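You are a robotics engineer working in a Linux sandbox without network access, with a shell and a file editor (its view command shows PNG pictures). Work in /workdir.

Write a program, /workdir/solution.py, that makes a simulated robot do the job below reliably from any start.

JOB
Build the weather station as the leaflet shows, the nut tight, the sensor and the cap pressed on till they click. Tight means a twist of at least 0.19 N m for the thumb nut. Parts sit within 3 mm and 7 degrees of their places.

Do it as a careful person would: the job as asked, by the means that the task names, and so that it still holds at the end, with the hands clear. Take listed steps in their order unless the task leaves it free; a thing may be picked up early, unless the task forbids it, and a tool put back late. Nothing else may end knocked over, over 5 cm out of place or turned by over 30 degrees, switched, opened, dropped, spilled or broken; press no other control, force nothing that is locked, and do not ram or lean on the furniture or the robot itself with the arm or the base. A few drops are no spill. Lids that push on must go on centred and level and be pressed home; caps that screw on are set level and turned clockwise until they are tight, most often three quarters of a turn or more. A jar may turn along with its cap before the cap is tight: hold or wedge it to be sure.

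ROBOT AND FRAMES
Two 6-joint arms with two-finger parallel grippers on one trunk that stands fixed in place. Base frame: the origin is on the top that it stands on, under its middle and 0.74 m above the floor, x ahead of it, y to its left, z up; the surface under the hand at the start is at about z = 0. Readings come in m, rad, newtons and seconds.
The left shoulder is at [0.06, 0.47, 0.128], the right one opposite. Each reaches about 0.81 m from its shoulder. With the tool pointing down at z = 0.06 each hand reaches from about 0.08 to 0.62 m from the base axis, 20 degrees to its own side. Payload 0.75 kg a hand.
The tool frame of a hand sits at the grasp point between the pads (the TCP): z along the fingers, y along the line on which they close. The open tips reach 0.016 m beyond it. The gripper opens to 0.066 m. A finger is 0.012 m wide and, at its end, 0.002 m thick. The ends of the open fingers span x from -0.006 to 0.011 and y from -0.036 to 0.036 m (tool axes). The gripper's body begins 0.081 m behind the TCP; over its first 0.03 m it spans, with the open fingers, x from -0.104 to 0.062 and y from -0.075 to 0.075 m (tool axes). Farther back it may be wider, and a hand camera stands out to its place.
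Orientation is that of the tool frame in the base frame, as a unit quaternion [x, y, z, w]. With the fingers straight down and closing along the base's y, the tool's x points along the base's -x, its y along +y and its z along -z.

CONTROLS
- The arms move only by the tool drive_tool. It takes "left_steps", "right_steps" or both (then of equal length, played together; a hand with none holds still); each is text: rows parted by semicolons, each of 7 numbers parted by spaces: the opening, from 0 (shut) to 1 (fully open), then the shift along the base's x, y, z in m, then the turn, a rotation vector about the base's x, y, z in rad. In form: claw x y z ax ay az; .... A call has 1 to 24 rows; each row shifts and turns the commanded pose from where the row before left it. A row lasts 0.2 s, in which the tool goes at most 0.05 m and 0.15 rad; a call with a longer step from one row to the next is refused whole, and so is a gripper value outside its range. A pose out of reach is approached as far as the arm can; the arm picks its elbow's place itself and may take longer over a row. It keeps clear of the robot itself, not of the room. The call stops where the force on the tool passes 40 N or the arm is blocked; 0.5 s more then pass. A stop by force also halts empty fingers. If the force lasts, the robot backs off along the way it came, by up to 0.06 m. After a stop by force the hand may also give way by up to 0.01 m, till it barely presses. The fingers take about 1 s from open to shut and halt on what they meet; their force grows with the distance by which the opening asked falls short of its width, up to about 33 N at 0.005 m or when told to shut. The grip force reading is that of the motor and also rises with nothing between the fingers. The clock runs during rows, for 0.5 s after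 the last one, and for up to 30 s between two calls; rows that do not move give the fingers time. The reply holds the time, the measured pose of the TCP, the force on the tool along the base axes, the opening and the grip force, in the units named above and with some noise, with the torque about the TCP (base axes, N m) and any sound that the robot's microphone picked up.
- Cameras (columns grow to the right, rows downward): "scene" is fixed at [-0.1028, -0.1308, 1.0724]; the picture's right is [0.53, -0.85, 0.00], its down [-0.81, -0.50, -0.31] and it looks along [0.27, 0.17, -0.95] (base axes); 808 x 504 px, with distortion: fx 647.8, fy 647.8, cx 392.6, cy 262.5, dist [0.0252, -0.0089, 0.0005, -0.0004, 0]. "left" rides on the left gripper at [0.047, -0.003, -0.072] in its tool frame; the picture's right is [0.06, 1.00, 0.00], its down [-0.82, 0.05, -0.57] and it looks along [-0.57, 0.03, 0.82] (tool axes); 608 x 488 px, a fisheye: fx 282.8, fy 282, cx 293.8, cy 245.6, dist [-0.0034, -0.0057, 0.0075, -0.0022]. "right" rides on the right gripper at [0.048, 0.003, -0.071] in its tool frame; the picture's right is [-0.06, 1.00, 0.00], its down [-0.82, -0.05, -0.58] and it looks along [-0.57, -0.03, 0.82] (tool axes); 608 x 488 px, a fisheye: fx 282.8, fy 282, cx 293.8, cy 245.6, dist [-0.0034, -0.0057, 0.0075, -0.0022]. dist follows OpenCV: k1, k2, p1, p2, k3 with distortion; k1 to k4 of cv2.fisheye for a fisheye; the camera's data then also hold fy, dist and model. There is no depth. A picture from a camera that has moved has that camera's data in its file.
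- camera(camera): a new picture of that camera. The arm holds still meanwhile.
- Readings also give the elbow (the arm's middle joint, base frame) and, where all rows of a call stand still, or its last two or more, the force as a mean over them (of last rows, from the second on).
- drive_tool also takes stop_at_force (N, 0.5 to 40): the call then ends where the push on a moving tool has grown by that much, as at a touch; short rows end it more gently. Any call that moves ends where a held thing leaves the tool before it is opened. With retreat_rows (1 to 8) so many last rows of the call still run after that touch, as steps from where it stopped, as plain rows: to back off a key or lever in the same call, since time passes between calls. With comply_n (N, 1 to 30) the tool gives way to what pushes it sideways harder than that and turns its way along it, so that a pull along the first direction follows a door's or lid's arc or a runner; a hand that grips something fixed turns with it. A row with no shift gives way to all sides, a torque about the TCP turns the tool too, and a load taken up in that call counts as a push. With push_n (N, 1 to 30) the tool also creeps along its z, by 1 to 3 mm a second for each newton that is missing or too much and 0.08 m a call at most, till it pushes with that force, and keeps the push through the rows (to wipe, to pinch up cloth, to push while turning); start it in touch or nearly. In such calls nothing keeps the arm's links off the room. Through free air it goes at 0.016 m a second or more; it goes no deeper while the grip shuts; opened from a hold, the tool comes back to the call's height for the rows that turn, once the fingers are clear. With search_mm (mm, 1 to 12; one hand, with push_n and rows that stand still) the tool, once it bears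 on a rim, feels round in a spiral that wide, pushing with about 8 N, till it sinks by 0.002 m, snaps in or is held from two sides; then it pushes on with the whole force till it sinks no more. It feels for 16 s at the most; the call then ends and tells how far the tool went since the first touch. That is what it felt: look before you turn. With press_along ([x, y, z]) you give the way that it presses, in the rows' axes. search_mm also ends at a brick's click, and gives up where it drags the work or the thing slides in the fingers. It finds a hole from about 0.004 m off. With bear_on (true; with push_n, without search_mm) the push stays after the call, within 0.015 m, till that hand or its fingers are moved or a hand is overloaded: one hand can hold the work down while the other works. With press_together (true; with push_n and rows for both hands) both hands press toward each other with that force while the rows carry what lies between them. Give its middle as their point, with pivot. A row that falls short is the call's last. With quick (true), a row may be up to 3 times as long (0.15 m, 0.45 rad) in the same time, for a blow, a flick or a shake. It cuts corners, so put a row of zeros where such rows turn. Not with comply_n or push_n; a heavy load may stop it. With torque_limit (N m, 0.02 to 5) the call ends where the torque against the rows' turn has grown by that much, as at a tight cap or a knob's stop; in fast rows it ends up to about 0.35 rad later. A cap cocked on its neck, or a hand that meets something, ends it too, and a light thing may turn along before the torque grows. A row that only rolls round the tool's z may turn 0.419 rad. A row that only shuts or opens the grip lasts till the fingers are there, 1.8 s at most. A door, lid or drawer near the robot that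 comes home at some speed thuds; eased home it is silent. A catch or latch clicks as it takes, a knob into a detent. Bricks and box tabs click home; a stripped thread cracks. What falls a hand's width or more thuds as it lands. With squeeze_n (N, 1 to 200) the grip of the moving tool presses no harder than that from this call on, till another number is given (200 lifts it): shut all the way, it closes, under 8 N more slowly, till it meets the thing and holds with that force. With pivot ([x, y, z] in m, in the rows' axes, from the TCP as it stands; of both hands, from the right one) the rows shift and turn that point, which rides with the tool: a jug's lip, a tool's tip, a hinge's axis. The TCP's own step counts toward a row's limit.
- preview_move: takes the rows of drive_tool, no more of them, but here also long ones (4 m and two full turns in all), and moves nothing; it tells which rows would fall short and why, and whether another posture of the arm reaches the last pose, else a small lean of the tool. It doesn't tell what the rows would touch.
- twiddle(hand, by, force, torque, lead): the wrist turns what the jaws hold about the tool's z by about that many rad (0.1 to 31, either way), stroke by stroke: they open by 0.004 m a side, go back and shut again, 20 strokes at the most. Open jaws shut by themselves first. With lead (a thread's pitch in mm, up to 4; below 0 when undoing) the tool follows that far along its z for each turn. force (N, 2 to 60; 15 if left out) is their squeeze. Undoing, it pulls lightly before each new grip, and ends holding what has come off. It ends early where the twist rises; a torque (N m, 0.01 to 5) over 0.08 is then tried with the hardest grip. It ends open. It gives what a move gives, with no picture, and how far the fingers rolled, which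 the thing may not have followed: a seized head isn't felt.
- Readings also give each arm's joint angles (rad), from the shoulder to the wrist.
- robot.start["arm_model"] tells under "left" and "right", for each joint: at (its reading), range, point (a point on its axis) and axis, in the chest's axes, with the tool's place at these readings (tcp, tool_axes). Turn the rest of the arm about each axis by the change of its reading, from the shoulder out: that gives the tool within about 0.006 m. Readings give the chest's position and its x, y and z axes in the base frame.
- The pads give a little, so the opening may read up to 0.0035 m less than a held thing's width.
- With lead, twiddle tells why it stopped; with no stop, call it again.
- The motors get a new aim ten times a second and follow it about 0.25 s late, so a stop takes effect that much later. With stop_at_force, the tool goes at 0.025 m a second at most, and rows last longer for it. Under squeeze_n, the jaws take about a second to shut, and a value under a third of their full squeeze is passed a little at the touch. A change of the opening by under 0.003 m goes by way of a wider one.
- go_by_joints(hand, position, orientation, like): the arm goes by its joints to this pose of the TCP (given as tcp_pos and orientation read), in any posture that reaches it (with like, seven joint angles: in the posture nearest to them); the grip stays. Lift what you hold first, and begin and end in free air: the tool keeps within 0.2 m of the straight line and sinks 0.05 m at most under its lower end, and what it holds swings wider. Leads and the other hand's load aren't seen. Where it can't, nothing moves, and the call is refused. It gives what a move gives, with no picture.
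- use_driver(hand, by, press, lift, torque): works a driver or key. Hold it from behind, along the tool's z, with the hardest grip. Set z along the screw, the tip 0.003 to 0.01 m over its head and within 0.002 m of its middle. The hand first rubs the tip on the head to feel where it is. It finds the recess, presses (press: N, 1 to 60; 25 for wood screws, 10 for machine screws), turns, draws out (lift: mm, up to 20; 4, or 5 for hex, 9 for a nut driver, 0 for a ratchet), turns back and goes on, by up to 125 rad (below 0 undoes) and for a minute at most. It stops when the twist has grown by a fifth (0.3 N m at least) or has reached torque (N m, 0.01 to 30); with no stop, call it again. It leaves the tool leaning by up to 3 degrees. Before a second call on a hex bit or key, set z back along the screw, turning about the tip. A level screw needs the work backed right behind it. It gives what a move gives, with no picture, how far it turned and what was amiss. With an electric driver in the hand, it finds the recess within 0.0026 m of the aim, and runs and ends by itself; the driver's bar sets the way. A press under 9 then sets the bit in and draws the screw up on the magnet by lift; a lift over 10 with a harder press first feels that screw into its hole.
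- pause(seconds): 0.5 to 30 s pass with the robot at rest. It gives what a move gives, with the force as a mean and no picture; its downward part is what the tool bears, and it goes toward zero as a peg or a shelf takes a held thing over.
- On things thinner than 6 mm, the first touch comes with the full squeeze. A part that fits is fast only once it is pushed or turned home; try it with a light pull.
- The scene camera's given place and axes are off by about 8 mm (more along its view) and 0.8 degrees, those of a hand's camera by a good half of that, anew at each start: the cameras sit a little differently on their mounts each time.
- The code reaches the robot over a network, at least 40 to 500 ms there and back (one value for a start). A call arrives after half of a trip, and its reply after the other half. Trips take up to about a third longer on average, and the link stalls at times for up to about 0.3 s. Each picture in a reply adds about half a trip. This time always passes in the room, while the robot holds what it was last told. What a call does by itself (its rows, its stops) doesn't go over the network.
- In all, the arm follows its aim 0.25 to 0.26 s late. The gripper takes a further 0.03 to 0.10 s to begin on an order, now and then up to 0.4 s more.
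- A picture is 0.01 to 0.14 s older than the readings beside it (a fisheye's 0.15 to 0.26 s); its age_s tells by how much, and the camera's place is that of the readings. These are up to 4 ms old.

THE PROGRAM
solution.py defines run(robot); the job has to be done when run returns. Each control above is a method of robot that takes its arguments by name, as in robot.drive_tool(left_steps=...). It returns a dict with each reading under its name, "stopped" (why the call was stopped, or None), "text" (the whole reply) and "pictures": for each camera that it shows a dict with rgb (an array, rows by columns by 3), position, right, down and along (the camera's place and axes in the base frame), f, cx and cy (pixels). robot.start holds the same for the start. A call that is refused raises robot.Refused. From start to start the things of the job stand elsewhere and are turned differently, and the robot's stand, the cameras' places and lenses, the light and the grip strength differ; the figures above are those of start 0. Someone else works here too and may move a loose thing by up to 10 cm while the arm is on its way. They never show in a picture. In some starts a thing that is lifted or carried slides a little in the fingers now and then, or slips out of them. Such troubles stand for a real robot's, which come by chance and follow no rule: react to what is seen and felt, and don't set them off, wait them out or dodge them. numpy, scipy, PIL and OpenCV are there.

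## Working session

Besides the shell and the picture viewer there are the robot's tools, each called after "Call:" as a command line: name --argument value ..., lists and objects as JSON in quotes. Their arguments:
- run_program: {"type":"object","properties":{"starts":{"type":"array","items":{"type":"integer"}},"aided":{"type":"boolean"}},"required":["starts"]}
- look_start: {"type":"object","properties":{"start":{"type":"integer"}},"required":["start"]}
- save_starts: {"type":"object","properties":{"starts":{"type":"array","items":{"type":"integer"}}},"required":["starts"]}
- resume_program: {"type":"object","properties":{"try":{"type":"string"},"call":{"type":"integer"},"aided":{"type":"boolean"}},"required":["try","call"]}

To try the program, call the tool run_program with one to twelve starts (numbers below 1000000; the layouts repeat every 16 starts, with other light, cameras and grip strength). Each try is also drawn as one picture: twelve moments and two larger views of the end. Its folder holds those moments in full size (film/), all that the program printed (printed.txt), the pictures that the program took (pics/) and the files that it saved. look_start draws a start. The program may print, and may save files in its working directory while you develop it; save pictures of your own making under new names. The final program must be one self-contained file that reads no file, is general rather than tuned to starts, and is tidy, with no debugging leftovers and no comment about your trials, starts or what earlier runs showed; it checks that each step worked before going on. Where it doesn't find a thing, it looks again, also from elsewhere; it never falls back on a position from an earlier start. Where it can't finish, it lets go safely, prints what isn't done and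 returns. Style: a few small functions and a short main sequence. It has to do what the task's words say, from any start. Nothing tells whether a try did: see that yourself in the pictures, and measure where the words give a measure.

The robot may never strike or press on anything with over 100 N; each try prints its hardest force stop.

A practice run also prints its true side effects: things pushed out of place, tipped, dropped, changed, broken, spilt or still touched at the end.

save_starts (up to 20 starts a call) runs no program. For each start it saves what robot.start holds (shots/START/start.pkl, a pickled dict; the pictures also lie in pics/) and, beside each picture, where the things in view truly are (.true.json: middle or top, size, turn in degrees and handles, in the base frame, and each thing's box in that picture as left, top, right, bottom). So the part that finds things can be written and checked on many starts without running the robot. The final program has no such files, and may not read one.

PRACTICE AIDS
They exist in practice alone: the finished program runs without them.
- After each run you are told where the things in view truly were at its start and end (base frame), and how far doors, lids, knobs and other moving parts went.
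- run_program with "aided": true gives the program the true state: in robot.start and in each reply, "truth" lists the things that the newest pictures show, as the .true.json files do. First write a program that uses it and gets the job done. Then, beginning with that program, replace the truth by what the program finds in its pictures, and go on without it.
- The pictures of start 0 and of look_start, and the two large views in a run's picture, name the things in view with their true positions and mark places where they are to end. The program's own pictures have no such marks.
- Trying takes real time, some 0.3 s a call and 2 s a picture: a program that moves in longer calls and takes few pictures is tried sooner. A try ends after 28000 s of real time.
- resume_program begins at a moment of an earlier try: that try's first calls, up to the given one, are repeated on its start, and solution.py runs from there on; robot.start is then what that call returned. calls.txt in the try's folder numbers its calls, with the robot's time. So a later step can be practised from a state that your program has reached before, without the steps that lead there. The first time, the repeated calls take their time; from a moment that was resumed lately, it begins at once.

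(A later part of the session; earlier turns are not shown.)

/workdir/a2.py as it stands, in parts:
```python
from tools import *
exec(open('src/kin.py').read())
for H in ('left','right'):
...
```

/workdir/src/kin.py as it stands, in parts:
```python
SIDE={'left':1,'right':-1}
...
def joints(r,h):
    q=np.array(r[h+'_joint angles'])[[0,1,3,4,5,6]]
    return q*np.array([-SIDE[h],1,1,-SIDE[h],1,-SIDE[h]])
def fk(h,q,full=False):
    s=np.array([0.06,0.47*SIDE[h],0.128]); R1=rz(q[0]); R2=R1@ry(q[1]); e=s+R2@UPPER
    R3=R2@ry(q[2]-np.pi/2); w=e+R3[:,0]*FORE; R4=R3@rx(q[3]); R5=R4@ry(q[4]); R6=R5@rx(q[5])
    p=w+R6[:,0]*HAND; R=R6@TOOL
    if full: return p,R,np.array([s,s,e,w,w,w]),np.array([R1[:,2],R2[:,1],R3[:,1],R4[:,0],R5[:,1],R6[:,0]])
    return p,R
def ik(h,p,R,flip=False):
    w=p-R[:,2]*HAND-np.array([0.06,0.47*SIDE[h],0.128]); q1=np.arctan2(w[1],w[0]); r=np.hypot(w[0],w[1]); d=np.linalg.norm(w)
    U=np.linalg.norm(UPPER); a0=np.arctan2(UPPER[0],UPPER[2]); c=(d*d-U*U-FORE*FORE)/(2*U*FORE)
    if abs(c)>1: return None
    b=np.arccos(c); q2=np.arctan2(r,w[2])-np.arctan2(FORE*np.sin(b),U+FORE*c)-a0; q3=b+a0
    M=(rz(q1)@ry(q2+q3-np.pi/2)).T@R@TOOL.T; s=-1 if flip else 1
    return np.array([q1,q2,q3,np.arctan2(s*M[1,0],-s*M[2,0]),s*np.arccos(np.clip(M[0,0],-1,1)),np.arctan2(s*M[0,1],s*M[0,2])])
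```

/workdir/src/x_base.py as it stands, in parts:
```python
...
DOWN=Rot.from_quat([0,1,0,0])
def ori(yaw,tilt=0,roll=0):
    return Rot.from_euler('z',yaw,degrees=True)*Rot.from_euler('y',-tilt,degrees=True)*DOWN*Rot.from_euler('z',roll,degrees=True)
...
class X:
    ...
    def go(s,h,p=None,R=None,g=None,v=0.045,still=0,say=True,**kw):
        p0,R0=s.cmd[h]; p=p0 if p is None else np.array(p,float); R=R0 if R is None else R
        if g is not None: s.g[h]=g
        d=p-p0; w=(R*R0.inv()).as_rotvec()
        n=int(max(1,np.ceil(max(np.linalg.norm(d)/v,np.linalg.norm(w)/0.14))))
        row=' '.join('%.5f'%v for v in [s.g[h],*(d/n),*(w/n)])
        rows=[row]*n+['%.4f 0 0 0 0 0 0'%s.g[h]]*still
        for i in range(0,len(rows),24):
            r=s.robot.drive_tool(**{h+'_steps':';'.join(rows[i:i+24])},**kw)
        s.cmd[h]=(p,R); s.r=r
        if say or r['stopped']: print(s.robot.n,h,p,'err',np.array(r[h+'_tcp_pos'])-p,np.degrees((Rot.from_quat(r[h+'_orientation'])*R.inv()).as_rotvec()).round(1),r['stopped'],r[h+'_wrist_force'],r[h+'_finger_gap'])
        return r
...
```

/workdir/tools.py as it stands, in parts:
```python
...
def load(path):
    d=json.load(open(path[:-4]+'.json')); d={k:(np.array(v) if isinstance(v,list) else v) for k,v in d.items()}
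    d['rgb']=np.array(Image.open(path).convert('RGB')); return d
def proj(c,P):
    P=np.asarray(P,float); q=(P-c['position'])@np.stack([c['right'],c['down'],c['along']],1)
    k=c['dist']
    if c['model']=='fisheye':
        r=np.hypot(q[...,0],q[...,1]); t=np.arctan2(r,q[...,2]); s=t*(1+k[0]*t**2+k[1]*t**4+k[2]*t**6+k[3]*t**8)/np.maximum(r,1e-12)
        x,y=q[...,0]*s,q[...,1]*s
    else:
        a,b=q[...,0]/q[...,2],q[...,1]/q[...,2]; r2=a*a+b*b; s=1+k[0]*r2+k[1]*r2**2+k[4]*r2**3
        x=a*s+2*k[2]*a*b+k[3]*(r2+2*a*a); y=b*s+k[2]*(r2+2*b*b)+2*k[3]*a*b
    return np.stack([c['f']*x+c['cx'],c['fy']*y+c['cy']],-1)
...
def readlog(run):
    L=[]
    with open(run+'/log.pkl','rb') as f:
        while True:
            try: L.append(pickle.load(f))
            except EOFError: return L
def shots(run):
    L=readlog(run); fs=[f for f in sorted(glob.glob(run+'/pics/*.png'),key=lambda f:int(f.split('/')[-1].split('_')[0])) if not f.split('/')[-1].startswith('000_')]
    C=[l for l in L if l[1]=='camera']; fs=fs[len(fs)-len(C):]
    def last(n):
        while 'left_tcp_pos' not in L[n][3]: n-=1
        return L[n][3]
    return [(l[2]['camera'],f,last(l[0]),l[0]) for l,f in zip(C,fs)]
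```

View /workdir/v/a.png

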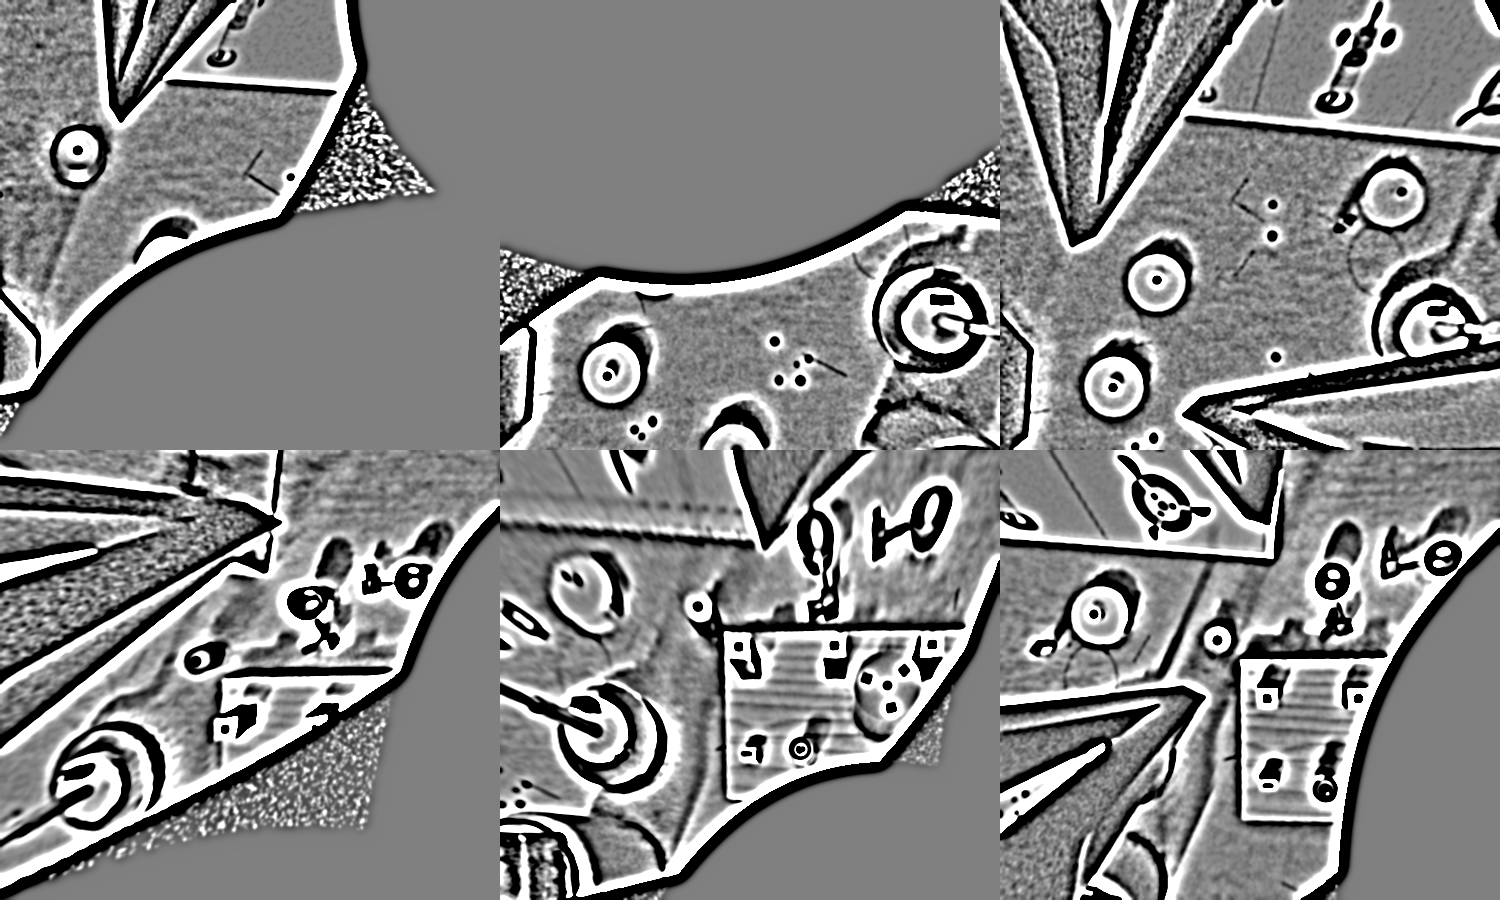

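```bash
cd /workdir; cat > sfm.py <<'EOF'
from tools import *
import sys, time
from scipy import sparse
from scipy.sparse.csgraph import connected_components
exec(open('src/kin.py').read())
def rays(c,uv):
    x=(uv[:,0]-c['cx'])/c['f']; y=(uv[:,1]-c['cy'])/c['fy']; d=np.hypot(x,y); t=d.copy(); k=c['dist']
    for _ in range(5): t=d/(1+k[0]*t**2+k[1]*t**4+k[2]*t**6+k[3]*t**8)
    s=np.sin(t)/np.maximum(d,1e-9); return np.c_[x*s,y*s,np.cos(t)]
def skew(v):
    z=np.zeros(v.shape[:-1]); return np.stack([np.stack([z,-v[...,2],v[...,1]],-1),np.stack([v[...,2],z,-v[...,0]],-1),np.stack([-v[...,1],v[...,0],z],-1)],-2)
def main(run):
    S=[s for s in shots(run) if s[2][s[0]+'_finger_gap']>.06]; C=[load(s[1]) for s in S]; N=len(S)
    M={h:cv2.erode((np.percentile([c['rgb'].max(2) for s,c in zip(S,C) if s[0]==h],85,axis=0)>120).astype(np.uint8),np.ones((13,13))) for h in SIDE}
    sift=cv2.SIFT_create(1200,contrastThreshold=.02,enable_precise_upscale=True); F=[]
    for s,c in zip(S,C):
        k,d=sift.detectAndCompute(cv2.cvtColor(c['rgb'],cv2.COLOR_RGB2GRAY),M[s[0]]); uv=np.array([p.pt for p in k]); F.append((rays(c,uv),np.sqrt(d/d.sum(1,keepdims=True)),uv,np.array([p.size for p in k])))
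    print([len(f[0]) for f in F])
    R0=Rot.from_matrix([np.stack([c['right'],c['down'],c['along']],1) for c in C]).as_matrix(); P0=np.array([c['position'] for c in C])
    off=np.cumsum([0]+[len(f[0]) for f in F]); E=[]
    for i in range(N):
        for j in range(i):
            D=F[i][1]@F[j][1].T; b=D.argmax(1); a=np.arange(len(b)); top=np.partition(D,-2,1)[:,-2:]
            ok=(D.argmax(0)[b]==a)&((1-top[:,1])<.6*(1-top[:,0])); a,b=a[ok],b[ok]
            if len(a)<12: continue
            u,v=F[i][0][a],F[j][0][b]
            Em,m=cv2.findEssentialMat(u[:,:2]/u[:,2:],v[:,:2]/v[:,2:],np.eye(3),cv2.RANSAC,.999,.004,maxIters=300)
            if m is None or m.sum()<12: continue
            m=m.ravel()>0; E.append(np.c_[a[m]+off[i],b[m]+off[j]])
    E=np.vstack(E); _,lab=connected_components(sparse.coo_matrix((np.ones(len(E)),E.T),(off[-1],)*2),False)
    cam=np.repeat(np.arange(N),np.diff(off)); ray=np.vstack([f[0] for f in F]); size=np.hstack([f[3] for f in F]); ok=np.bincount(lab)[lab]>=3
    cam,ray,size=cam[ok],ray[ok],size[ok]; pt=np.unique(lab[ok],return_inverse=True)[1]; K=pt.max()+1
    R,P=R0.copy(),P0.copy()
    def tri():
        d=np.einsum('nij,nj->ni',R[cam],ray); Q=np.eye(3)-d[:,:,None]*d[:,None,:]; A=np.zeros((K,3,3)); b=np.zeros((K,3))
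        np.add.at(A,pt,Q+1e-4*np.eye(3)); np.add.at(b,pt,np.einsum('nij,nj->ni',Q,P[cam])+1e-4*(P[cam]+d*.5)); return np.linalg.solve(A,b[...,None])[...,0]
    for it,sc in enumerate(np.r_[np.geomspace(.05,.002,25),[.002]*15]):
        if it%5==0 and it<25: X=tri()
        d=np.einsum('nij,nj->ni',R[cam],ray); v=X[pt]-P[cam]; L=np.linalg.norm(v,axis=1); u=v/L[:,None]; e=u-d
        w=1/(1+(e*e).sum(1)/sc**2)**2/sc**2/(1+(size/8)**2)*2; Jx=(np.eye(3)-u[:,:,None]*u[:,None,:])/L[:,None,None]; Jc=np.concatenate([-Jx,skew(d)],2)
        V=np.zeros((K,3,3)); gx=np.zeros((K,3)); U=np.zeros((N,6,6)); gc=np.zeros((N,6)); W=np.zeros((K,N,6,3))
        np.add.at(V,pt,np.einsum('n,nki,nkj->nij',w,Jx,Jx)+np.eye(3)*(30/L**2)[:,None,None]); np.add.at(gx,pt,np.einsum('n,nki,nk->ni',w,Jx,e))
        np.add.at(U,cam,np.einsum('n,nki,nkj->nij',w,Jc,Jc)); np.add.at(gc,cam,np.einsum('n,nki,nk->ni',w,Jc,e)); np.add.at(W,(pt,cam),np.einsum('n,nki,nkj->nij',w,Jc,Jx))
        W=W.reshape(K,6*N,3); Vi=np.linalg.inv(V); Y=W@Vi
        H=sparse.block_diag(list(U)).toarray()-Y.transpose(1,0,2).reshape(6*N,-1)@W.transpose(1,0,2).reshape(6*N,-1).T; g=gc.ravel()-np.einsum('kij,kj->i',Y,gx)
        dev=np.c_[P-P0,Rot.from_matrix(R@R0.transpose(0,2,1)).as_rotvec()]; pw=np.tile([1/.02**2]*3+[1/.1**2]*3,N)
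        dc=-np.linalg.solve(H+np.diag(pw),g+pw*dev.ravel()); X=X-np.einsum('kij,kj->ki',Vi,gx+np.einsum('kij,i->kj',W,dc)); dc=dc.reshape(N,6)
        P=P+dc[:,:3]; R=Rot.from_rotvec(dc[:,3:]).as_matrix()@R
    err=np.linalg.norm(e,axis=1)*283; print(K,len(cam),np.median(err),(err<1).mean(),np.bincount(cam[err<1],minlength=N))
    pickle.dump(dict(S=S,P=P,R=R,P0=P0,R0=R0,H=H,X=X,cnt=np.bincount(pt[err<1],minlength=K),Vi=Vi,ninl=np.bincount(cam[err<1],minlength=N)),open(run+'/sfm.pkl','wb'))
if __name__=='__main__':
    for r in sys.argv[1:]: main(r)
EOF
time python3 sfm.py runs/004_start0 runs/004_start3 runs/004_start4
```

```text
[297, 354, 522, 821, 727, 911, 317, 882, 472, 481, 715, 981, 705, 637, 843, 412, 816, 919, 476, 551, 746, 654, 747, 898, 685, 409, 597, 560, 586, 559, 517, 550, 560, 574, 543, 500, 814, 773, 669, 669, 936, 568, 957, 358, 928, 957, 948, 720, 754, 922, 857, 953, 962, 981, 689, 941, 648, 709, 981, 923, 960, 811, 775, 739, 720, 741, 764, 817, 780, 784]
2407 19957 0.6035757137156258 0.5551435586510999 [ 13  53  56 177  18 181  34 127  77  53 104 148 120 146 192   7 139 197  96  46 101  77 123 164 146  34 237 182 216 214 203 201 189 247 209  30 142 109  87 115 216  37 153  18 122 109 241 172 106
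 119 127 162 292 108 202 121 123 105 282 111 235 376 301 302 291 327 331 315 334 331]
[469, 463, 988, 818, 1002, 1006, 768, 828, 567, 816, 969, 1054, 703, 945, 1034, 857, 441, 929, 1000, 954, 580, 1000, 807, 959, 663, 897, 938, 952, 937, 926, 953, 931, 961, 949, 933, 1010, 948, 839, 630, 904, 1033, 960, 650, 643, 959, 594, 1053, 1012, 1016, 992, 792, 1010, 1006, 791, 420, 965, 649, 931, 1063, 979, 680, 734, 790, 840, 748, 679, 757, 693, 723, 736]
3088 25275 0.7281938415745328 0.5381998021760633 [ 18  64 229  37 202 149 118  59  86 111 227 178  92 228 177  86   6 130 202  70  88  64 134 108  47 105 432 362 394 423 418 386 357 425 439 191 172 213  35 179 261 154 116 172 246  92 139 167 185
 240 104 153 236 128  37 141  55 124 277  91 158 334 328 326 332 330 352 216 325 343]
[312, 345, 490, 635, 894, 1035, 932, 845, 746, 911, 1014, 935, 479, 426, 798, 710, 486, 1060, 569, 337, 528, 858, 497, 1058, 679, 982, 960, 968, 960, 963, 942, 993, 1013, 967, 985, 751, 381, 397, 896, 659, 891, 900, 929, 690, 372, 518, 927, 949, 884, 696, 671, 530, 955, 483, 889, 922, 933, 766, 929, 898, 943, 783, 690, 709, 759, 741, 785, 754, 738, 747]
2802 25021 0.7085220100569846 0.5319131929179489 [  2  87  23  58 208 269 163 183  82 292 301 184 108  80 136  98 111 380 140  15  58 230 104 350 115 173 460 413 422 450 404 433 410 452 482  92  37  28 105 100 101 149  70 126  22  35 232 107 212
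  86  38  59 174  60 139 195 124 144 186  96 245 295 246 257 278 278 300 230 292 295]
real	3m29.365s
user	6m44.072s
sys	0m1.192s
```

```bash
cd /workdir; cat > fitk.py <<'EOF'
from sfm import *
from scipy.optimize import least_squares
MOUNT={'left':(np.array([.0474,-.0029,-.071]),Rot.from_rotvec([-0.49064,-0.46182,1.45901]).as_matrix()),'right':(np.array([.0474,.0029,-.071]),Rot.from_rotvec([-0.46856,-0.49797,1.57385]).as_matrix())}
def grav(h,q):
    pp,RR,P,A=fk(h,q,True); g=np.zeros(6)
    for m,c,k in ((.8,(P[1]+P[2])/2,2),(.8,(P[2]+P[3])/2,3),(.8,P[3]+RR@[-.015,0,.09],6)): g[:k]+=(np.cross(A,c-P)@[0,0,-9.8*m])[:k]
    return g
for run in sys.argv[1:]:
    D=pickle.load(open(run+'/sfm.pkl','rb'))
    for H in SIDE:
        I=[i for i,s in enumerate(D['S']) if s[0]==H and D['ninl'][i]>70]
        Q=[ik(H,np.array(D['S'][i][2][H+'_tcp_pos']),Rot.from_quat(D['S'][i][2][H+'_orientation']).as_matrix()) for i in I]; G=[grav(H,q) for q in Q]
        def res(x):
            out=[]; Rg=Rot.from_rotvec(x[3:6]).as_matrix(); Rm=Rot.from_rotvec(x[15:18]).as_matrix()
            for i,q,g in zip(I,Q,G):
                p,R=fk(H,q+x[6:12]+g*x[18:24]); p=p+R@(MOUNT[H][0]+x[12:15]); R=R@Rm@MOUNT[H][1]
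                out.append(np.r_[(Rg@D['P'][i]*(1+x[24])+x[:3]-p)*1000,Rot.from_matrix(Rg@D['R'][i]@R.T).as_rotvec()*1000])
            return np.array(out)
        x=least_squares(lambda x:np.r_[(res(x)*[1,1,1,.3,.3,.3]).ravel(),x/.05],np.zeros(25),loss='soft_l1').x
        print(run,H,len(I),'raw',np.sqrt((res(x*0)**2).mean(0)).round(1),'fit',res(x).std(0).round(1)); print((x[:24]*1000).round(1).reshape(-1,6),x[24])
        if len(sys.argv)==2: print(res(x).round(1))
EOF
export OMP_NUM_THREADS=1; python3 fitk.py runs/004_start0 runs/004_start3 runs/004_start4
```

```text
runs/004_start0 left 26 raw [ 4.9  6.4  5.8 36.7 38.  28.5] fit [0.2 0.2 0.2 1.  0.9 0.9]
[[-17.5   2.3  -2.9   8.5  31.7  -6.4]
 [ 15.1   3.6   2.3 -77.1  28.7  24.7]
 [ -0.8  -0.7  -5.4  -5.1  -3.3  24.8]
 [  0.    0.4  -0.4   1.   -0.6   0.5]] 0.030475765159291623
runs/004_start0 right 32 raw [ 5.1  8.9  6.   6.2 32.2  8.3] fit [0.2 0.5 0.3 0.8 1.  1. ]
[[ -6.    5.   -0.7   3.3  17.9  -3.6]
 [  0.9  -3.8  -6.  -16.5   6.1   1.7]
 [ -8.1   0.9   6.1  -4.7  -7.4   1.7]
 [ -0.    0.1   0.8  -1.1  -0.5  -0.3]] 0.030774273856531094
runs/004_start3 left 27 raw [ 4.8 10.7  5.9 23.6 39.6 31.8] fit [0.3 0.4 0.2 1.3 1.2 1.2]
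[[  5.5   5.9 -11.6   9.2 -24.6  12.7]
 [-15.5   0.2   5.2  67.5 -12.8 -29.1]
 [  0.6   3.   -2.3   5.6  -3.6 -29.3]
 [  0.    0.2  -1.1   3.9   2.1  -7.8]] 0.03137041218211106
runs/004_start3 right 32 raw [ 4.7 10.1  5.6 17.  25.4 25.9] fit [0.3 0.2 0.2 1.3 1.4 1.3]
[[  7.    4.4 -15.7  12.7 -31.3   6.6]
 [ -2.8  -5.7  10.7   7.2 -34.5   3.8]
 [ -7.9  -0.7   2.7   0.6  -2.4   3.8]
 [  0.    0.1  -1.1   4.6   4.5 -14.6]] 0.03223270486271152
runs/004_start4 left 30 raw [ 4.6  7.   3.9 18.9 28.9 12.5] fit [0.4 0.3 0.4 1.1 1.2 1.2]
[[ -0.7   3.4  -5.7   0.3   2.2  -5.8]
 [  6.1   3.9  -5.3  23.1  -1.   11.7]
 [ -0.6   1.6  -2.4  -7.   -5.   11.7]
 [  0.   -0.    1.6   2.4  -4.  -17.2]] 0.03699144592199998
runs/004_start4 right 27 raw [ 3.   9.3  3.4 21.8 25.6 23.3] fit [0.2 0.3 0.3 1.1 1.8 1.4]
[[-14.2   2.5  -6.1  -2.5   1.7 -12.7]
 [  7.1   6.1  -2.6  -3.   19.8  21.8]
 [  2.9   3.2  -3.7  -1.4   9.9  21.7]
 [ -0.   -0.2   0.5   1.6  -1.5 -20.2]] 0.03826632126159556
```

```bash
cd /workdir; cat > src/e3.py <<'EOF'
def run(robot):
    x=X(robot); h='right'
    print(robot.preview_move(right_steps='1 0 0 0 0 0 0;1 0.5 0 0 0 0 0')['text'])
    print(robot.preview_move(right_steps='1 -0.3 0.2 0 0 0 0'))
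    x.go('left',[0.33,0.3,0.25],DOWN,say=False)
    for p,R in (([.3,-.12,.22],ori(50,25)),([.28,-.33,.08],ori(30,0))):
        q0=ik(h,np.array(p),R.as_matrix())
        def to(d):
            pp,RR=fk(h,q0+d*.001); x.go(h,pp,Rot.from_matrix(RR),say=False)
        to(-60)
        for d in [0,0,0,0,0,0,1,2,3,4,5,6,7,8,10,12,14,10,6,2,-2,-4,-6,-8,-10,-12,-14,-16,-18,-20,-22,-22,-22,-22,0,2,4,6,-20,6,-20,6,6]: to(d)
        x.robot.pause(seconds=10); to(6); x.robot.pause(seconds=20); to(6); to(8); to(10)
        for k in range(3):
            r=x.robot.go_by_joints(hand=h,position=[p[0],p[1],p[2]+.01*(k%2)],orientation=R.as_quat().tolist()); print(np.array(r['right_tcp_pos'])-p,r['time_s'])
        x.cmd[h]=(np.array(p),R)
EOF
cat src/x_base.py src/kin.py src/e3.py > solution.py
```

```text
(no output)
```

Call:
run_program --starts '[0]'

```text
start 0: the program ran to its end; ended at 161 s after 109 calls; force stops 0; side effects: none; picture: runs/005_start0/film.png
truly, at the start (base frame, m): mast foot middle [0.326, -0.005, 0.086], turned -7.0 degrees; louvre dish middle [0.151, 0.053, 0.008], turned -88.0 degrees; louvre dish middle [0.347, 0.098, 0.008], turned -177.0 degrees; louvre dish middle [0.126, 0.343, 0.008], turned 65.0 degrees; louvre dish middle [0.154, 0.197, 0.008], turned -105.0 degrees; roof dish middle [0.386, 0.27, 0.008], turned 175.0 degrees; ball bearing middle [0.257, -0.2, 0.021], turned -90.0 degrees; rotor hub middle [0.351, -0.411, 0.011], turned -23.0 degrees; wind cup middle [0.415, -0.176, 0.008], turned 55.0 degrees; wind cup middle [0.454, -0.296, 0.008], turned -35.0 degrees; wind cup middle [0.213, -0.2, 0.011], turned 141.0 degrees; humidity sensor middle [0.416, -0.385, 0.01], turned -9.0 degrees; thumb nut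 middle [0.188, -0.107, 0.007], turned -167.0 degrees; mast cap middle [0.37, 0.207, 0.012], turned 0.0 degrees; parts board middle [0.295, -0.245, 0.014], turned -90.0 degrees; leaflet middle [0.567, -0.024, 0.133], turned -92.0 degrees
truly, at the end (base frame, m): mast foot middle [0.326, -0.005, 0.086], turned -7.0 degrees; louvre dish middle [0.151, 0.053, 0.008], turned -88.0 degrees; louvre dish middle [0.347, 0.098, 0.008], turned -177.0 degrees; louvre dish middle [0.126, 0.343, 0.008], turned 65.0 degrees; louvre dish middle [0.154, 0.197, 0.008], turned -105.0 degrees; roof dish middle [0.386, 0.27, 0.008], turned 175.0 degrees; ball bearing middle [0.257, -0.2, 0.021], turned -90.0 degrees; rotor hub middle [0.351, -0.411, 0.011], turned -23.0 degrees; wind cup middle [0.415, -0.176, 0.008], turned 55.0 degrees; wind cup middle [0.454, -0.296, 0.008], turned -35.0 degrees; wind cup middle [0.213, -0.2, 0.011], turned 141.0 degrees; humidity sensor middle [0.416, -0.385, 0.01], turned -9.0 degrees; thumb nut middle [0.188, -0.107, 0.007], turned -167.0 degrees; mast cap middle [0.37, 0.207, 0.012], turned 0.0 degrees; parts board middle [0.295, -0.245, 0.014], turned -90.0 degrees; leaflet middle [0.567, -0.024, 0.133], turned -92.0 degrees
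right hand would fall short: row 2 (row 2: the arm is stretched; short by 0.325 m and 0.0 rad; no clear posture reaches the last pose from here)
{'stopped': None, 'text': 'every row is in reach', 'every row is in reach': '', 'pictures': {}}
[-0.0023 -0.0004 -0.0043] 79.7
[-0.0024 -0.0013 -0.0001] 80.7
[-0.0015  0.0001 -0.0028] 81.6
[-0.0044 -0.0018 -0.0057] 159.4
[-0.0044 -0.0023  0.001 ] 160.4
[-0.0012 -0.0002 -0.0001] 161.3
```

```bash
cd /workdir; cat > a1.py <<'EOF'
from tools import *
import sys
exec(open('src/kin.py').read())
L=readlog(sorted(glob.glob('runs/*'))[-1]); h='right'
p=np.array(L[0][3][h+'_tcp_pos']); R=Rot.from_quat(L[0][3][h+'_orientation']); k=0
for n,name,kw,r in L[2:]:
    if h+'_steps' in kw:
        for row in kw[h+'_steps'].split(';'):
            v=np.array(row.split(),float); p=p+v[1:4]; R=Rot.from_rotvec(v[4:])*R
    if name=='go_by_joints': p=np.array(kw['position']); R=Rot.from_quat(kw['orientation']); k=0; continue
    c=ik(h,p,R.as_matrix()); q=ik(h,np.array(r[h+'_tcp_pos']),Rot.from_quat(r[h+'_orientation']).as_matrix()); k+=1
    if k==2: c0=c; p0=np.array(r[h+'_tcp_pos'])
    f=lambda v,s='%5.1f':' '.join(s%(a*1000) for a in v)
    if k>=2 and n<56: print('%3.0f|'%((c-c0)[1]*1000),f(q-c0),'|',f(joints(r,h)-c0,'%3.0f'),'|',f(r[h+'_tcp_pos']-p0))
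EOF
python3 a1.py
```

```text
  0|  -6.0  -4.8   1.0   8.9 -11.3 -13.7 |  -6  -5   1   8 -10 -14 |   0.0   0.0   0.0
  0|  -6.0  -5.0   2.6   9.9 -10.7 -13.1 |  -6  -5   2  10 -10 -14 |  -0.4  -0.3  -0.6
  0|  -6.3  -4.2   1.9  11.3  -9.1 -14.0 |  -6  -5   2  10 -10 -14 |  -0.5  -0.3  -0.8
  0|  -6.5  -4.4   3.1  11.4 -10.1 -14.1 |  -6  -5   4  10 -10 -14 |  -0.5  -0.4  -1.1
  0|  -6.2  -4.9   5.0  11.2 -11.5 -13.6 |  -6  -5   4  10 -10 -14 |  -0.7  -0.5  -1.5
  0|  -6.7  -3.9   4.4  13.1 -10.1 -16.7 |  -6  -5   4  10 -10 -14 |  -0.8  -0.5  -1.8
  1|  -4.0  -3.1   4.1  10.6 -10.4  -8.5 |  -4  -5   4  10 -10  -9 |  -1.3   0.1  -2.0
  2|  -4.7  -4.1   6.1  18.7 -11.3 -10.0 |  -4  -3   6  17 -10  -9 |  -2.4   0.4  -2.3
  3|  -3.4  -3.8   6.0  15.3  -7.3  -6.8 |  -4  -3   6  17  -7  -9 |  -2.7  -0.2  -2.7
  4|  -1.4  -4.2   7.9  15.4  -7.1  -4.8 |  -3  -3   8  17  -7  -6 |  -3.7  -0.1  -3.3
  5|  -1.7  -4.2   9.7  17.2  -4.7 -10.3 |  -3  -3   8  17  -1 -13 |  -4.3  -0.7  -4.2
  6|   0.4  -0.5   7.8  17.0  -1.5  -9.1 |  -1  -1   8  17  -1 -13 |  -4.9  -0.1  -5.3
  7|   1.0   1.5   9.5  23.4   0.3 -10.6 |  -1   2   9  24   2 -13 |  -6.3   0.2  -7.0
  8|   2.0   3.8   7.5  25.2   3.7  -9.4 |   3   2   9  22   4  -7 |  -6.9   0.6  -7.5
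 10|   6.8   6.5   7.8  22.1   8.2  -0.9 |   6   6   9  22   7  -2 |  -8.5   0.9  -9.1
 12|   8.5   6.7   8.7  21.3  11.7   3.7 |   8   6   9  22  11  -0 |  -9.4   0.5  -9.8
 14|   9.2   7.5  13.7  26.3  10.3   3.8 |   8   7  13  28  13   1 | -10.8   0.5 -11.9
 10|   8.5   8.2  13.3  24.8  11.0   3.6 |   8   7  13  24  13   1 | -10.3   0.2 -12.1
  6|   1.5   7.5  14.0  22.9   6.7  -5.4 |   1   7  13  24   7  -7 |  -7.3  -1.1 -11.7
  2|  -2.2   8.8  12.1  22.4   3.4  -9.8 |  -3   7  13  22   4 -11 |  -5.3  -1.1 -11.3
 -2|  -5.3   6.7  11.2  15.2  -2.8 -13.2 |  -6   7   9  15  -0 -14 |  -2.6  -1.5  -9.5
 -4|  -6.6   7.8   6.1   8.1  -4.1 -15.8 |  -6   7   6   8  -3 -16 |  -0.3  -1.3  -7.9
 -6|  -9.4   7.2   4.2  10.6  -4.2 -21.3 | -10   7   4  10  -3 -21 |   0.5  -1.4  -6.9
 -8| -10.8   6.6   4.8  11.0  -9.1 -23.5 | -10   7   4  10  -7 -23 |   1.3  -1.1  -6.5
-10| -11.5   5.6   1.6   9.1  -8.3 -23.8 | -13   6   1  10  -8 -27 |   2.1  -1.1  -4.9
-12| -16.7   5.9  -3.7  13.1  -6.5 -33.2 | -17   6  -1  10  -8 -32 |   3.8  -1.3  -3.2
-14| -17.6   0.6  -1.4  11.0 -19.2 -33.1 | -17   0  -3   8 -19 -32 |   5.1  -0.6  -0.7
-16| -19.4   0.9  -2.9   6.2 -19.2 -35.1 | -18   0  -3   3 -19 -34 |   6.6  -1.2  -0.2
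-18| -21.8  -0.8  -9.5   1.9 -18.1 -32.7 | -22  -1 -10   3 -17 -35 |   8.6  -1.4   3.0
-20| -21.1  -3.6  -8.4  -7.4 -21.4 -27.9 | -22  -3 -10  -6 -19 -32 |   9.7  -2.0   4.2
-22| -24.7  -3.2 -13.1  -4.1 -19.9 -34.6 | -25  -3 -13  -6 -19 -35 |  10.9  -2.0   5.7
-22| -24.8  -2.9 -15.2  -4.0 -18.1 -34.8 | -25  -3 -13  -6 -19 -35 |  11.0  -1.9   6.2
-22| -24.3  -3.0 -15.2  -5.4 -19.7 -33.9 | -25  -3 -15  -6 -19 -35 |  11.2  -1.7   6.4
-22| -25.1  -4.6 -13.8  -4.0 -22.6 -35.9 | -25  -5 -15  -6 -19 -35 |  11.3  -1.7   6.8
  0|  -6.1  -4.6   0.0  10.9 -11.6 -14.4 |  -6  -5   1  10 -10 -16 |  -0.1   0.4   0.3
  2|  -3.1  -0.5   1.9  10.4   1.1  -7.0 |  -4   0   1  10   2  -9 |  -2.3  -0.9  -3.2
  4|  -2.5   0.2   2.7  13.0   3.1  -9.1 |  -3   0   2  10   2  -7 |  -3.1  -0.9  -4.0
  6|  -1.8  -0.7   4.7  17.0   1.8  -6.9 |  -1   0   4  15   4  -6 |  -4.1  -0.6  -4.3
-20| -19.4  -2.2  -9.0  -2.0 -15.1 -33.7 | -20  -1 -10  -4 -13 -34 |   7.9  -1.8   3.2
  6|   2.8  -0.5   1.3  11.4  -0.2  -1.4 |   1  -1   1  12  -0  -4 |  -4.3   0.9  -2.9
-20| -20.7  -0.8 -14.2  -4.3 -10.2 -30.0 | -22  -1 -13  -2 -10 -34 |   8.9  -2.1   4.2
  6|   1.0  -0.9  -1.0  14.6   4.0  -9.0 |   1  -1  -1  15   4 -11 |  -4.3   0.5  -2.2
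  6|   0.3   0.6  -1.2  18.0   7.9  -8.1 |   1   0  -1  17   7  -7 |  -4.8   0.2  -3.1
  6|   1.1   2.3   1.5  17.2  11.0  -6.1 |   1   2   2  17   9  -7 |  -5.5  -0.5  -5.1
  6|   1.1   2.3   1.8  17.2  10.6  -6.1 |   1   2   2  17   9  -7 |  -5.5  -0.5  -5.2
  6|   2.0   5.6   1.8  17.0  12.2  -4.2 |   1   4   2  19  11  -7 |  -5.8  -0.3  -6.7
  6|   2.0   5.6   1.8  17.0  12.2  -4.2 |   1   6   2  19  11  -7 |  -5.8  -0.3  -6.7
  8|   1.5   5.1   2.9  19.2  10.4  -5.4 |   1   6   4  19  11  -7 |  -5.9  -0.2  -6.8
 10|   1.2   5.5   3.7  25.1  10.2  -5.8 |   1   6   4  24  11  -6 |  -6.7   0.2  -7.3
```

```bash
cd /workdir
cat > src/10_geometry.py <<'EOF'
"""Builds the weather station of the leaflet with two soft arms and their hand cameras.

The arms first calibrate themselves from their own pictures. Every part is then found by fitting
its outline to pictures, and is picked, measured in the hand, steered to its place and checked.
Poses are 4 x 4 matrices in the base frame. Lengths are in m, those of the shapes in mm.
"""
import itertools

import cv2
import numpy as np
from scipy.spatial import ConvexHull
from scipy.spatial.transform import Rotation

MM = 0.001
DEG = np.pi / 180
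X, Y, Z = np.eye(3)


class Trouble(Exception):
    """A step did not work as planned."""


# ---------------------------------------------------------------- poses

def pose(position=(0, 0, 0), axes=np.eye(3)):
    result = np.eye(4)
    result[:3, :3], result[:3, 3] = axes, position
    return result


def turn(vector):
    return cv2.Rodrigues(np.asarray(vector, float))[0]


def turned(vector):
    return pose(axes=turn(vector))


def inverse(frame):
    return pose(-frame[:3, :3].T @ frame[:3, 3], frame[:3, :3].T)


def apply(frame, points):
    return points @ frame[:3, :3].T + frame[:3, 3]


def shifted(frame, shift):
    return pose(frame[:3, 3] + shift, frame[:3, :3])


def stepped(frame, step):
    """The frame shifted by step[:3] and turned about its own origin by step[3:]."""
    return pose(frame[:3, 3] + step[:3], turn(step[3:]) @ frame[:3, :3])


def step_between(start, end):
    rotation = Rotation.from_matrix(end[:3, :3] @ start[:3, :3].T)
    return np.concatenate([end[:3, 3] - start[:3, 3], rotation.as_rotvec()])


def length(vectors):
    return np.sqrt(np.sum(np.square(vectors), axis=-1))


def unit(vectors):
    return vectors / np.maximum(length(vectors), 1e-12)[..., None]


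def heading(angle):
    return np.array([np.cos(angle), np.sin(angle), 0])


def bearing_of(vector):
    return np.arctan2(vector[1], vector[0])


def wrapped(angle, period=2 * np.pi):
    return (angle + period / 2) % period - period / 2


def angle_between(a, b):
    return np.arccos(np.clip(a @ b, -1, 1))


# ---------------------------------------------------------------- arm kinematics

SIDE = {"left": 1, "right": -1}
UPPER_ARM, FOREARM, HAND = np.array([0.05955, 0, 0.3]), 0.3, 0.19974
JOINT_RANGE = np.array([[-3.0, -1.7, 0.42, -2.9, 0.22, -2.95], [3.0, 1.15, 3.0, 2.9, 2.12, 2.95]])
CAMERA_MOUNT = {"left": pose([0.0474, -0.0029, -0.071], turn([-0.49064, -0.46182, 1.45901])),
                "right": pose([0.0474, 0.0029, -0.071], turn([-0.46856, -0.49797, 1.57385]))}


def shoulder(hand):
    return np.array([0.06, 0.47 * SIDE[hand], 0.128])


def chain(hand, q):
    """The tool's pose as the motors read it, and a point and the axis of each joint."""
    upper = turn(q[0] * Z) @ turn(q[1] * Y)
    lower = upper @ turn((q[2] - np.pi / 2) * Y) @ turn(q[3] * X)
    tool = lower @ turn((q[4] + np.pi / 2) * Y) @ turn(q[5] * Z)
    root = shoulder(hand)
    elbow = root + upper @ UPPER_ARM
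    wrist = elbow + lower[:, 0] * FOREARM
    return (pose(wrist + tool[:, 2] * HAND, tool), np.array([root, root, elbow, wrist, wrist, wrist]),
            np.array([Z, upper[:, 1], upper[:, 1], lower[:, 0], lower[:, 1], tool[:, 2]]))


def joints_for(hand, tool):
    """The joint angles at which the motors read this pose; out of reach, the elbow comes out straight."""
    wrist = tool[:3, 3] - tool[:3, 2] * HAND - shoulder(hand)
    upper, crook = length(UPPER_ARM), np.arctan2(UPPER_ARM[0], UPPER_ARM[2])
    bend = np.arccos(np.clip((wrist @ wrist - upper ** 2 - FOREARM ** 2) / (2 * upper * FOREARM), -1, 1))
    lean = np.arctan2(length(wrist[:2]), wrist[2]) - np.arctan2(FOREARM * np.sin(bend), upper + FOREARM * np.cos(bend))
    m = (turn(bearing_of(wrist) * Z) @ turn((lean + bend - np.pi / 2) * Y)).T @ tool[:3, :3]
    return np.array([bearing_of(wrist), lean - crook, bend + crook, np.arctan2(m[1, 2], -m[2, 2]),
                     np.arccos(np.clip(m[0, 2], -1, 1)), np.arctan2(m[0, 1], -m[0, 0])])


def weight_torques(tool, points, axes):
    """The torques of the arm's own weight about its joints."""
    middles = [(points[1] + points[2]) / 2, (points[2] + points[3]) / 2, points[3] + tool[:3, :3] @ [-0.015, 0, 0.09]]
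    levers = np.array(middles)[:, None] - points
    borne = np.arange(6) < np.array([[2], [3], [6]])
    return 7.8 * np.sum(borne * (axes[:, 1] * levers[..., 0] - axes[:, 0] * levers[..., 1]), axis=0)


class ArmModel:
    """Where a hand and its camera truly are: errors of the stand, joints, camera mount and flex."""
    SPREAD = np.array([8, 8, 8, 10, 10, 1, 15, 15, 15, 60, 40, 40, 5, 5, 5, 7, 7, 7, 0.01, 1, 2, 5, 5, 5]) * 1e-3

    def __init__(self, hand):
        self.hand, self.errors = hand, np.zeros(24)

    def tool(self, q):
        e = self.errors
        true_q = q + e[6:12] + e[18:] * weight_torques(*chain(self.hand, q))
        stand = pose(shoulder(self.hand))
        return stepped(stand, e[:6]) @ inverse(stand) @ chain(self.hand, true_q)[0]

    def mount(self):
        return stepped(CAMERA_MOUNT[self.hand], self.errors[12:18])

    def joints(self, tool, rounds=3):
        q = nominal = joints_for(self.hand, tool)
        for _ in range(rounds):
            q = q + wrapped(nominal - joints_for(self.hand, self.tool(q)))
        return q
EOF
cat > src/20_views.py <<'EOF'


# ---------------------------------------------------------------- pictures

class View:
    """A hand camera's picture, with the joint angles and the finger gap at which it was taken."""

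    def __init__(self, picture, model, q, gap, balance=1.0):
        self.lens, self.model, self.q, self.gap, self.balance = picture, model, q, gap, balance
        self.rgb, self.focal = picture["rgb"], picture["f"]
        self.hands, self.shades = [], {}
        self.locate()

    def locate(self):
        self.tool = self.model.tool(self.q)
        self.camera = self.tool @ self.model.mount()

    def stretch(self, angle):
        k, square = self.lens["dist"], angle * angle
        return 1 + square * (k[0] + square * (k[1] + square * (k[2] + square * k[3])))

    def pixels(self, points):
        x, y, z = np.moveaxis(apply(inverse(self.camera), points), -1, 0)
        radius = np.maximum(np.hypot(x, y), 1e-9)
        angle = np.minimum(np.arctan2(radius, z), 1.5)
        scale = angle * self.stretch(angle) / radius
        return np.stack([self.lens["cx"] + self.focal * scale * x, self.lens["cy"] + self.lens["fy"] * scale * y], -1)

    def rays(self, pixels):
        """Unit rays in the camera's axes."""
        flat = (pixels - [self.lens["cx"], self.lens["cy"]]) / [self.focal, self.lens["fy"]]
        angle = length(flat)
        for _ in range(4):
            angle = length(flat) / self.stretch(angle)
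        return np.column_stack([unit(flat) * np.sin(angle)[:, None], np.cos(angle)])

    def shows(self, pixels, rim=6):
        size = np.array(self.rgb.shape[1::-1])
        inside = np.all((pixels > rim) & (pixels < size - 1 - rim), axis=-1)
        return inside & (length(pixels - [self.lens["cx"], self.lens["cy"]]) < 1.07 * self.focal - rim)


def sample(image, pixels):
    return cv2.remap(image, pixels.astype(np.float32), None, cv2.INTER_LINEAR, borderMode=cv2.BORDER_REPLICATE)


# ---------------------------------------------------------------- calibration

def open_area(views):
    """The part of one camera's pictures that neither the fingers nor the lens's rim cover."""
    bright = np.percentile([view.rgb.max(axis=2) for view in views], 80, axis=0)
    return (bright > 0.55 * np.percentile(bright, 75)).astype(np.uint8)


def features(view, area):
    finder = cv2.SIFT_create(1200, contrastThreshold=0.02, enable_precise_upscale=True)
    points, marks = finder.detectAndCompute(cv2.cvtColor(view.rgb, cv2.COLOR_RGB2GRAY), area)
    return (view.rays(np.array([p.pt for p in points])), np.array([p.size for p in points]),
            np.sqrt(marks / marks.sum(axis=1, keepdims=True)))


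def match_views(views):
    """For features seen twice: the numbers of both views, both rays, and how unsharp they are."""
    areas = {hand: cv2.erode(open_area([v for v in views if v.model.hand == hand]), np.ones((13, 13))) for hand in SIDE}
    found = [features(view, areas[view.model.hand]) for view in views]
    matches = []
    for i, j in itertools.combinations(range(len(views)), 2):
        likeness = found[i][2] @ found[j][2].T
        a, b = np.arange(len(likeness)), likeness.argmax(axis=1)
        best, mutual = likeness[a, b], likeness.argmax(axis=0)[b] == a
        likeness[a, b] = 0
        keep = mutual & (1 - best < 0.6 * (1 - likeness.max(axis=1)))
        u, v, size = found[i][0][a[keep]], found[j][0][b[keep]], found[i][1][a[keep]] + found[j][1][b[keep]]
        if len(u) >= 15:
            agree = cv2.findEssentialMat(u[:, :2] / u[:, 2:], v[:, :2] / v[:, 2:], np.eye(3), cv2.RANSAC, 0.99, 0.006, 100)[1]
            if agree is not None and agree.sum() >= 12:
                matches += [(i, j, u[k], v[k], np.hypot(1, size[k] / 12)) for k in np.flatnonzero(agree)]
    return [np.array(column) for column in zip(*matches)]


def match_misses(views, matches):
    """The angles by which matched rays miss each other, and their slopes for a step of either camera."""
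    i, j, u, v, blur = matches
    cameras = np.array([view.camera for view in views])
    a, b = np.einsum("nij,nj->ni", cameras[i, :3, :3], u), np.einsum("nij,nj->ni", cameras[j, :3, :3], v)
    base = cameras[j, :3, 3] - cameras[i, :3, 3]
    across_a, across_b, normal = np.cross(base, a), np.cross(b, base), np.cross(a, b)
    scale = np.sqrt(length(across_a) ** 2 + length(across_b) ** 2 + 1e-6)[:, None]
    miss = np.sum(base * normal, axis=1, keepdims=True) / scale
    by_shift = normal - miss * (np.cross(a, across_a) - np.cross(b, across_b)) / scale
    weight = 1 / (scale * blur[:, None])
    return (miss[:, 0] / blur, np.hstack([-by_shift, np.cross(a, across_b)]) * weight,
            np.hstack([by_shift, np.cross(b, across_a)]) * weight)


def camera_slopes(view, models):
    """How the view's camera moves with each error of the arm models."""
    slopes = np.zeros((6, len(models), 24))
    for k in range(24):
        view.model.errors[k] += 1e-5
        moved = view.model.tool(view.q) @ view.model.mount()
        view.model.errors[k] -= 1e-5
        slopes[:, models.index(view.model), k] = step_between(view.camera, moved) / 1e-5
    return slopes.reshape(6, -1)


def calibrate(models, views, matches):
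    """Sets the arm models so that the rays of matched features meet."""
    stiffness = np.tile(ArmModel.SPREAD, len(models)) ** -2
    for scale in np.r_[np.geomspace(0.05, 0.002, 12), [0.002] * 4]:
        miss, by_first, by_second = match_misses(views, matches)
        slopes = np.zeros((len(miss), len(stiffness)))
        for k, view in enumerate(views):
            own = camera_slopes(view, models)
            slopes[matches[0] == k] += by_first[matches[0] == k] @ own
            slopes[matches[1] == k] += by_second[matches[1] == k] @ own
        weighted = slopes.T * (0.1 / scale ** 2 / (1 + (miss / scale) ** 2) ** 2)
        errors = np.concatenate([model.errors for model in models])
        errors -= np.linalg.solve(weighted @ slopes + np.diag(stiffness), weighted @ miss + stiffness * errors)
        for model, part in zip(models, errors.reshape(-1, 24)):
            model.errors = part
        for view in views:
            view.locate()
    return np.median(abs(miss))
EOF
cat > off.py <<'EOF'
from tools import *
import sys,time,os
for f in sorted(glob.glob('src/[0-8][0-9]_*.py')): exec(compile(open(f).read(),f,'exec'))
def rq(r,h): return joints_for(h,pose(r[h+'_tcp_pos'],Rot.from_quat(r[h+'_orientation']).as_matrix()))
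def cq(c,h): return joints_for(h,pose(c['position'],Rot.from_matrix(np.stack([c['right'],c['down'],c['along']],1)).as_matrix())@inverse(CAMERA_MOUNT[h]))
def getviews(run,M,cam=False):
    out=[]
    for h,f,r,n in shots(run):
        c=load(f); v=View(c,M[h],cq(c,h) if cam else rq(r,h),r[h+'_finger_gap']); v.n=n; v.file=f; out.append(v)
    return out
EOF
cat > a4.py <<'EOF'
exec(open('off.py').read())
for s in (0,3,4):
  for cam in (False,True):
    M={h:ArmModel(h) for h in SIDE}; V=getviews(f'runs/004_start{s}',M,cam); V=V[:27]+V[37:64]
    t=time.time()
    if not cam: m=match_views(V); pickle.dump(m,open(f'runs/004_start{s}/m.pkl','wb'))
    t1=time.time(); e=calibrate(list(M.values()),V,m); print(s,cam,len(m[0]),e*283,t1-t,time.time()-t1)
    for h in M: print(' '.join('%5.1f'%v+(' |' if i%6==5 else '') for i,v in enumerate(M[h].errors*1000)))
    pickle.dump({h:M[h].errors for h in M},open(f'runs/004_start{s}/cal{int(cam)}.pkl','wb'))
EOF
export OMP_NUM_THREADS=1; python3 a4.py
```

```text
0 False 25969 0.17848075781300798 17.186307907104492 4.837563514709473
  5.3   2.1   0.9  -3.5  -5.2   0.1 |  14.9   3.0   0.2 -77.0  29.5  48.2 |  -0.4  -2.0  -5.2  -5.9  -4.5   1.7 |   0.0   0.4  -0.4  -0.6  -2.1  -2.6 |
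 -5.3  -2.1  -0.9   0.7   5.3  -0.0 |  -1.0  -6.7   1.4 -16.4   5.9   3.1 |  -8.2   0.7   6.4  -4.4  -7.3  -0.0 |   0.0   0.2  -0.6  -1.3   0.9   2.2 |
0 True 25969 0.18492749507411024 2.6226043701171875e-06 4.80941915512085
  5.6   2.2   0.6  -4.0  -5.5   0.1 |  14.7   6.0  -0.6 -76.9  28.7  47.2 |  -0.8  -2.1  -4.5  -6.4  -3.8   1.6 |   0.0   0.1  -0.2  -0.6  -0.0  -1.2 |
 -5.6  -2.2  -0.6   1.5   5.6  -0.0 |  -0.9  -4.3   0.4 -15.8   6.1   3.4 |  -8.2   0.4   6.7  -4.0  -7.2   0.0 |   0.0   0.1  -0.6   0.5  -0.7   1.0 |
3 False 26664 0.2581574124211046 17.61287832260132 4.361321449279785
 -2.7  -1.0  -1.0   4.0  -4.0  -0.0 | -11.1  -0.8   5.1  68.0 -12.6 -56.6 |   0.6   3.8  -2.2   4.7  -3.2  -2.1 |   0.0   0.1  -1.3   1.1   1.8   0.2 |
  2.7   1.0   1.0  -0.3   2.4   0.0 |   5.8  -5.3   4.8   7.2 -34.3   6.0 |  -7.9  -0.8   3.1   0.5  -2.7   0.2 |   0.0  -0.1   0.2   3.3   1.7  -4.2 |
3 True 26664 0.26981557560089403 1.430511474609375e-06 4.537261962890625
 -2.8  -1.1  -0.8   5.8  -3.5  -0.1 | -11.5  -1.8   1.4  68.0 -12.2 -56.8 |   0.5   3.9  -1.5   5.5  -3.8  -2.1 |   0.0   0.1  -0.3  -0.4   1.0  -0.6 |
  2.8   1.1   0.8  -2.1   1.9   0.0 |   5.1  -2.8  -2.4   8.1 -32.9   5.7 |  -7.8  -0.7   3.1   1.4  -2.5   0.2 |   0.0  -0.3   1.1   0.6   0.0  -3.8 |
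4 False 33097 0.22193526014342327 18.546209573745728 5.1138756275177
 -2.1   0.2  -0.1  -2.2  -3.2  -0.0 |  -8.5   5.8  -4.8  23.2  -0.9  22.6 |  -0.7   1.2  -1.8  -6.5  -5.6   0.6 |   0.0  -0.0   1.0   7.1   0.1  -2.9 |
  2.1  -0.2   0.1   1.3  -1.2   0.0 |   1.4   5.6  -1.4  -2.6  20.4  42.1 |   2.9   2.0  -3.2  -1.0   9.5   1.1 |   0.0  -0.1  -0.0   3.4   0.7  -3.9 |
4 True 33097 0.23252014229586948 1.430511474609375e-06 5.571676015853882
 -2.2  -0.2  -0.9  -0.7  -2.9  -0.0 |  -8.1   1.6   1.7  22.4   0.5  22.3 |  -0.6   1.1  -2.1  -6.9  -6.7   0.6 |   0.0   0.3  -1.0   5.3   0.5 -13.1 |
  2.2   0.2   0.9   0.7  -1.9   0.0 |   0.9   1.8  -1.8  -2.8  20.0  41.6 |   2.7   2.6  -2.7   0.0   9.9   1.0 |   0.0   0.2   0.7   3.8   1.3  -4.1 |
```

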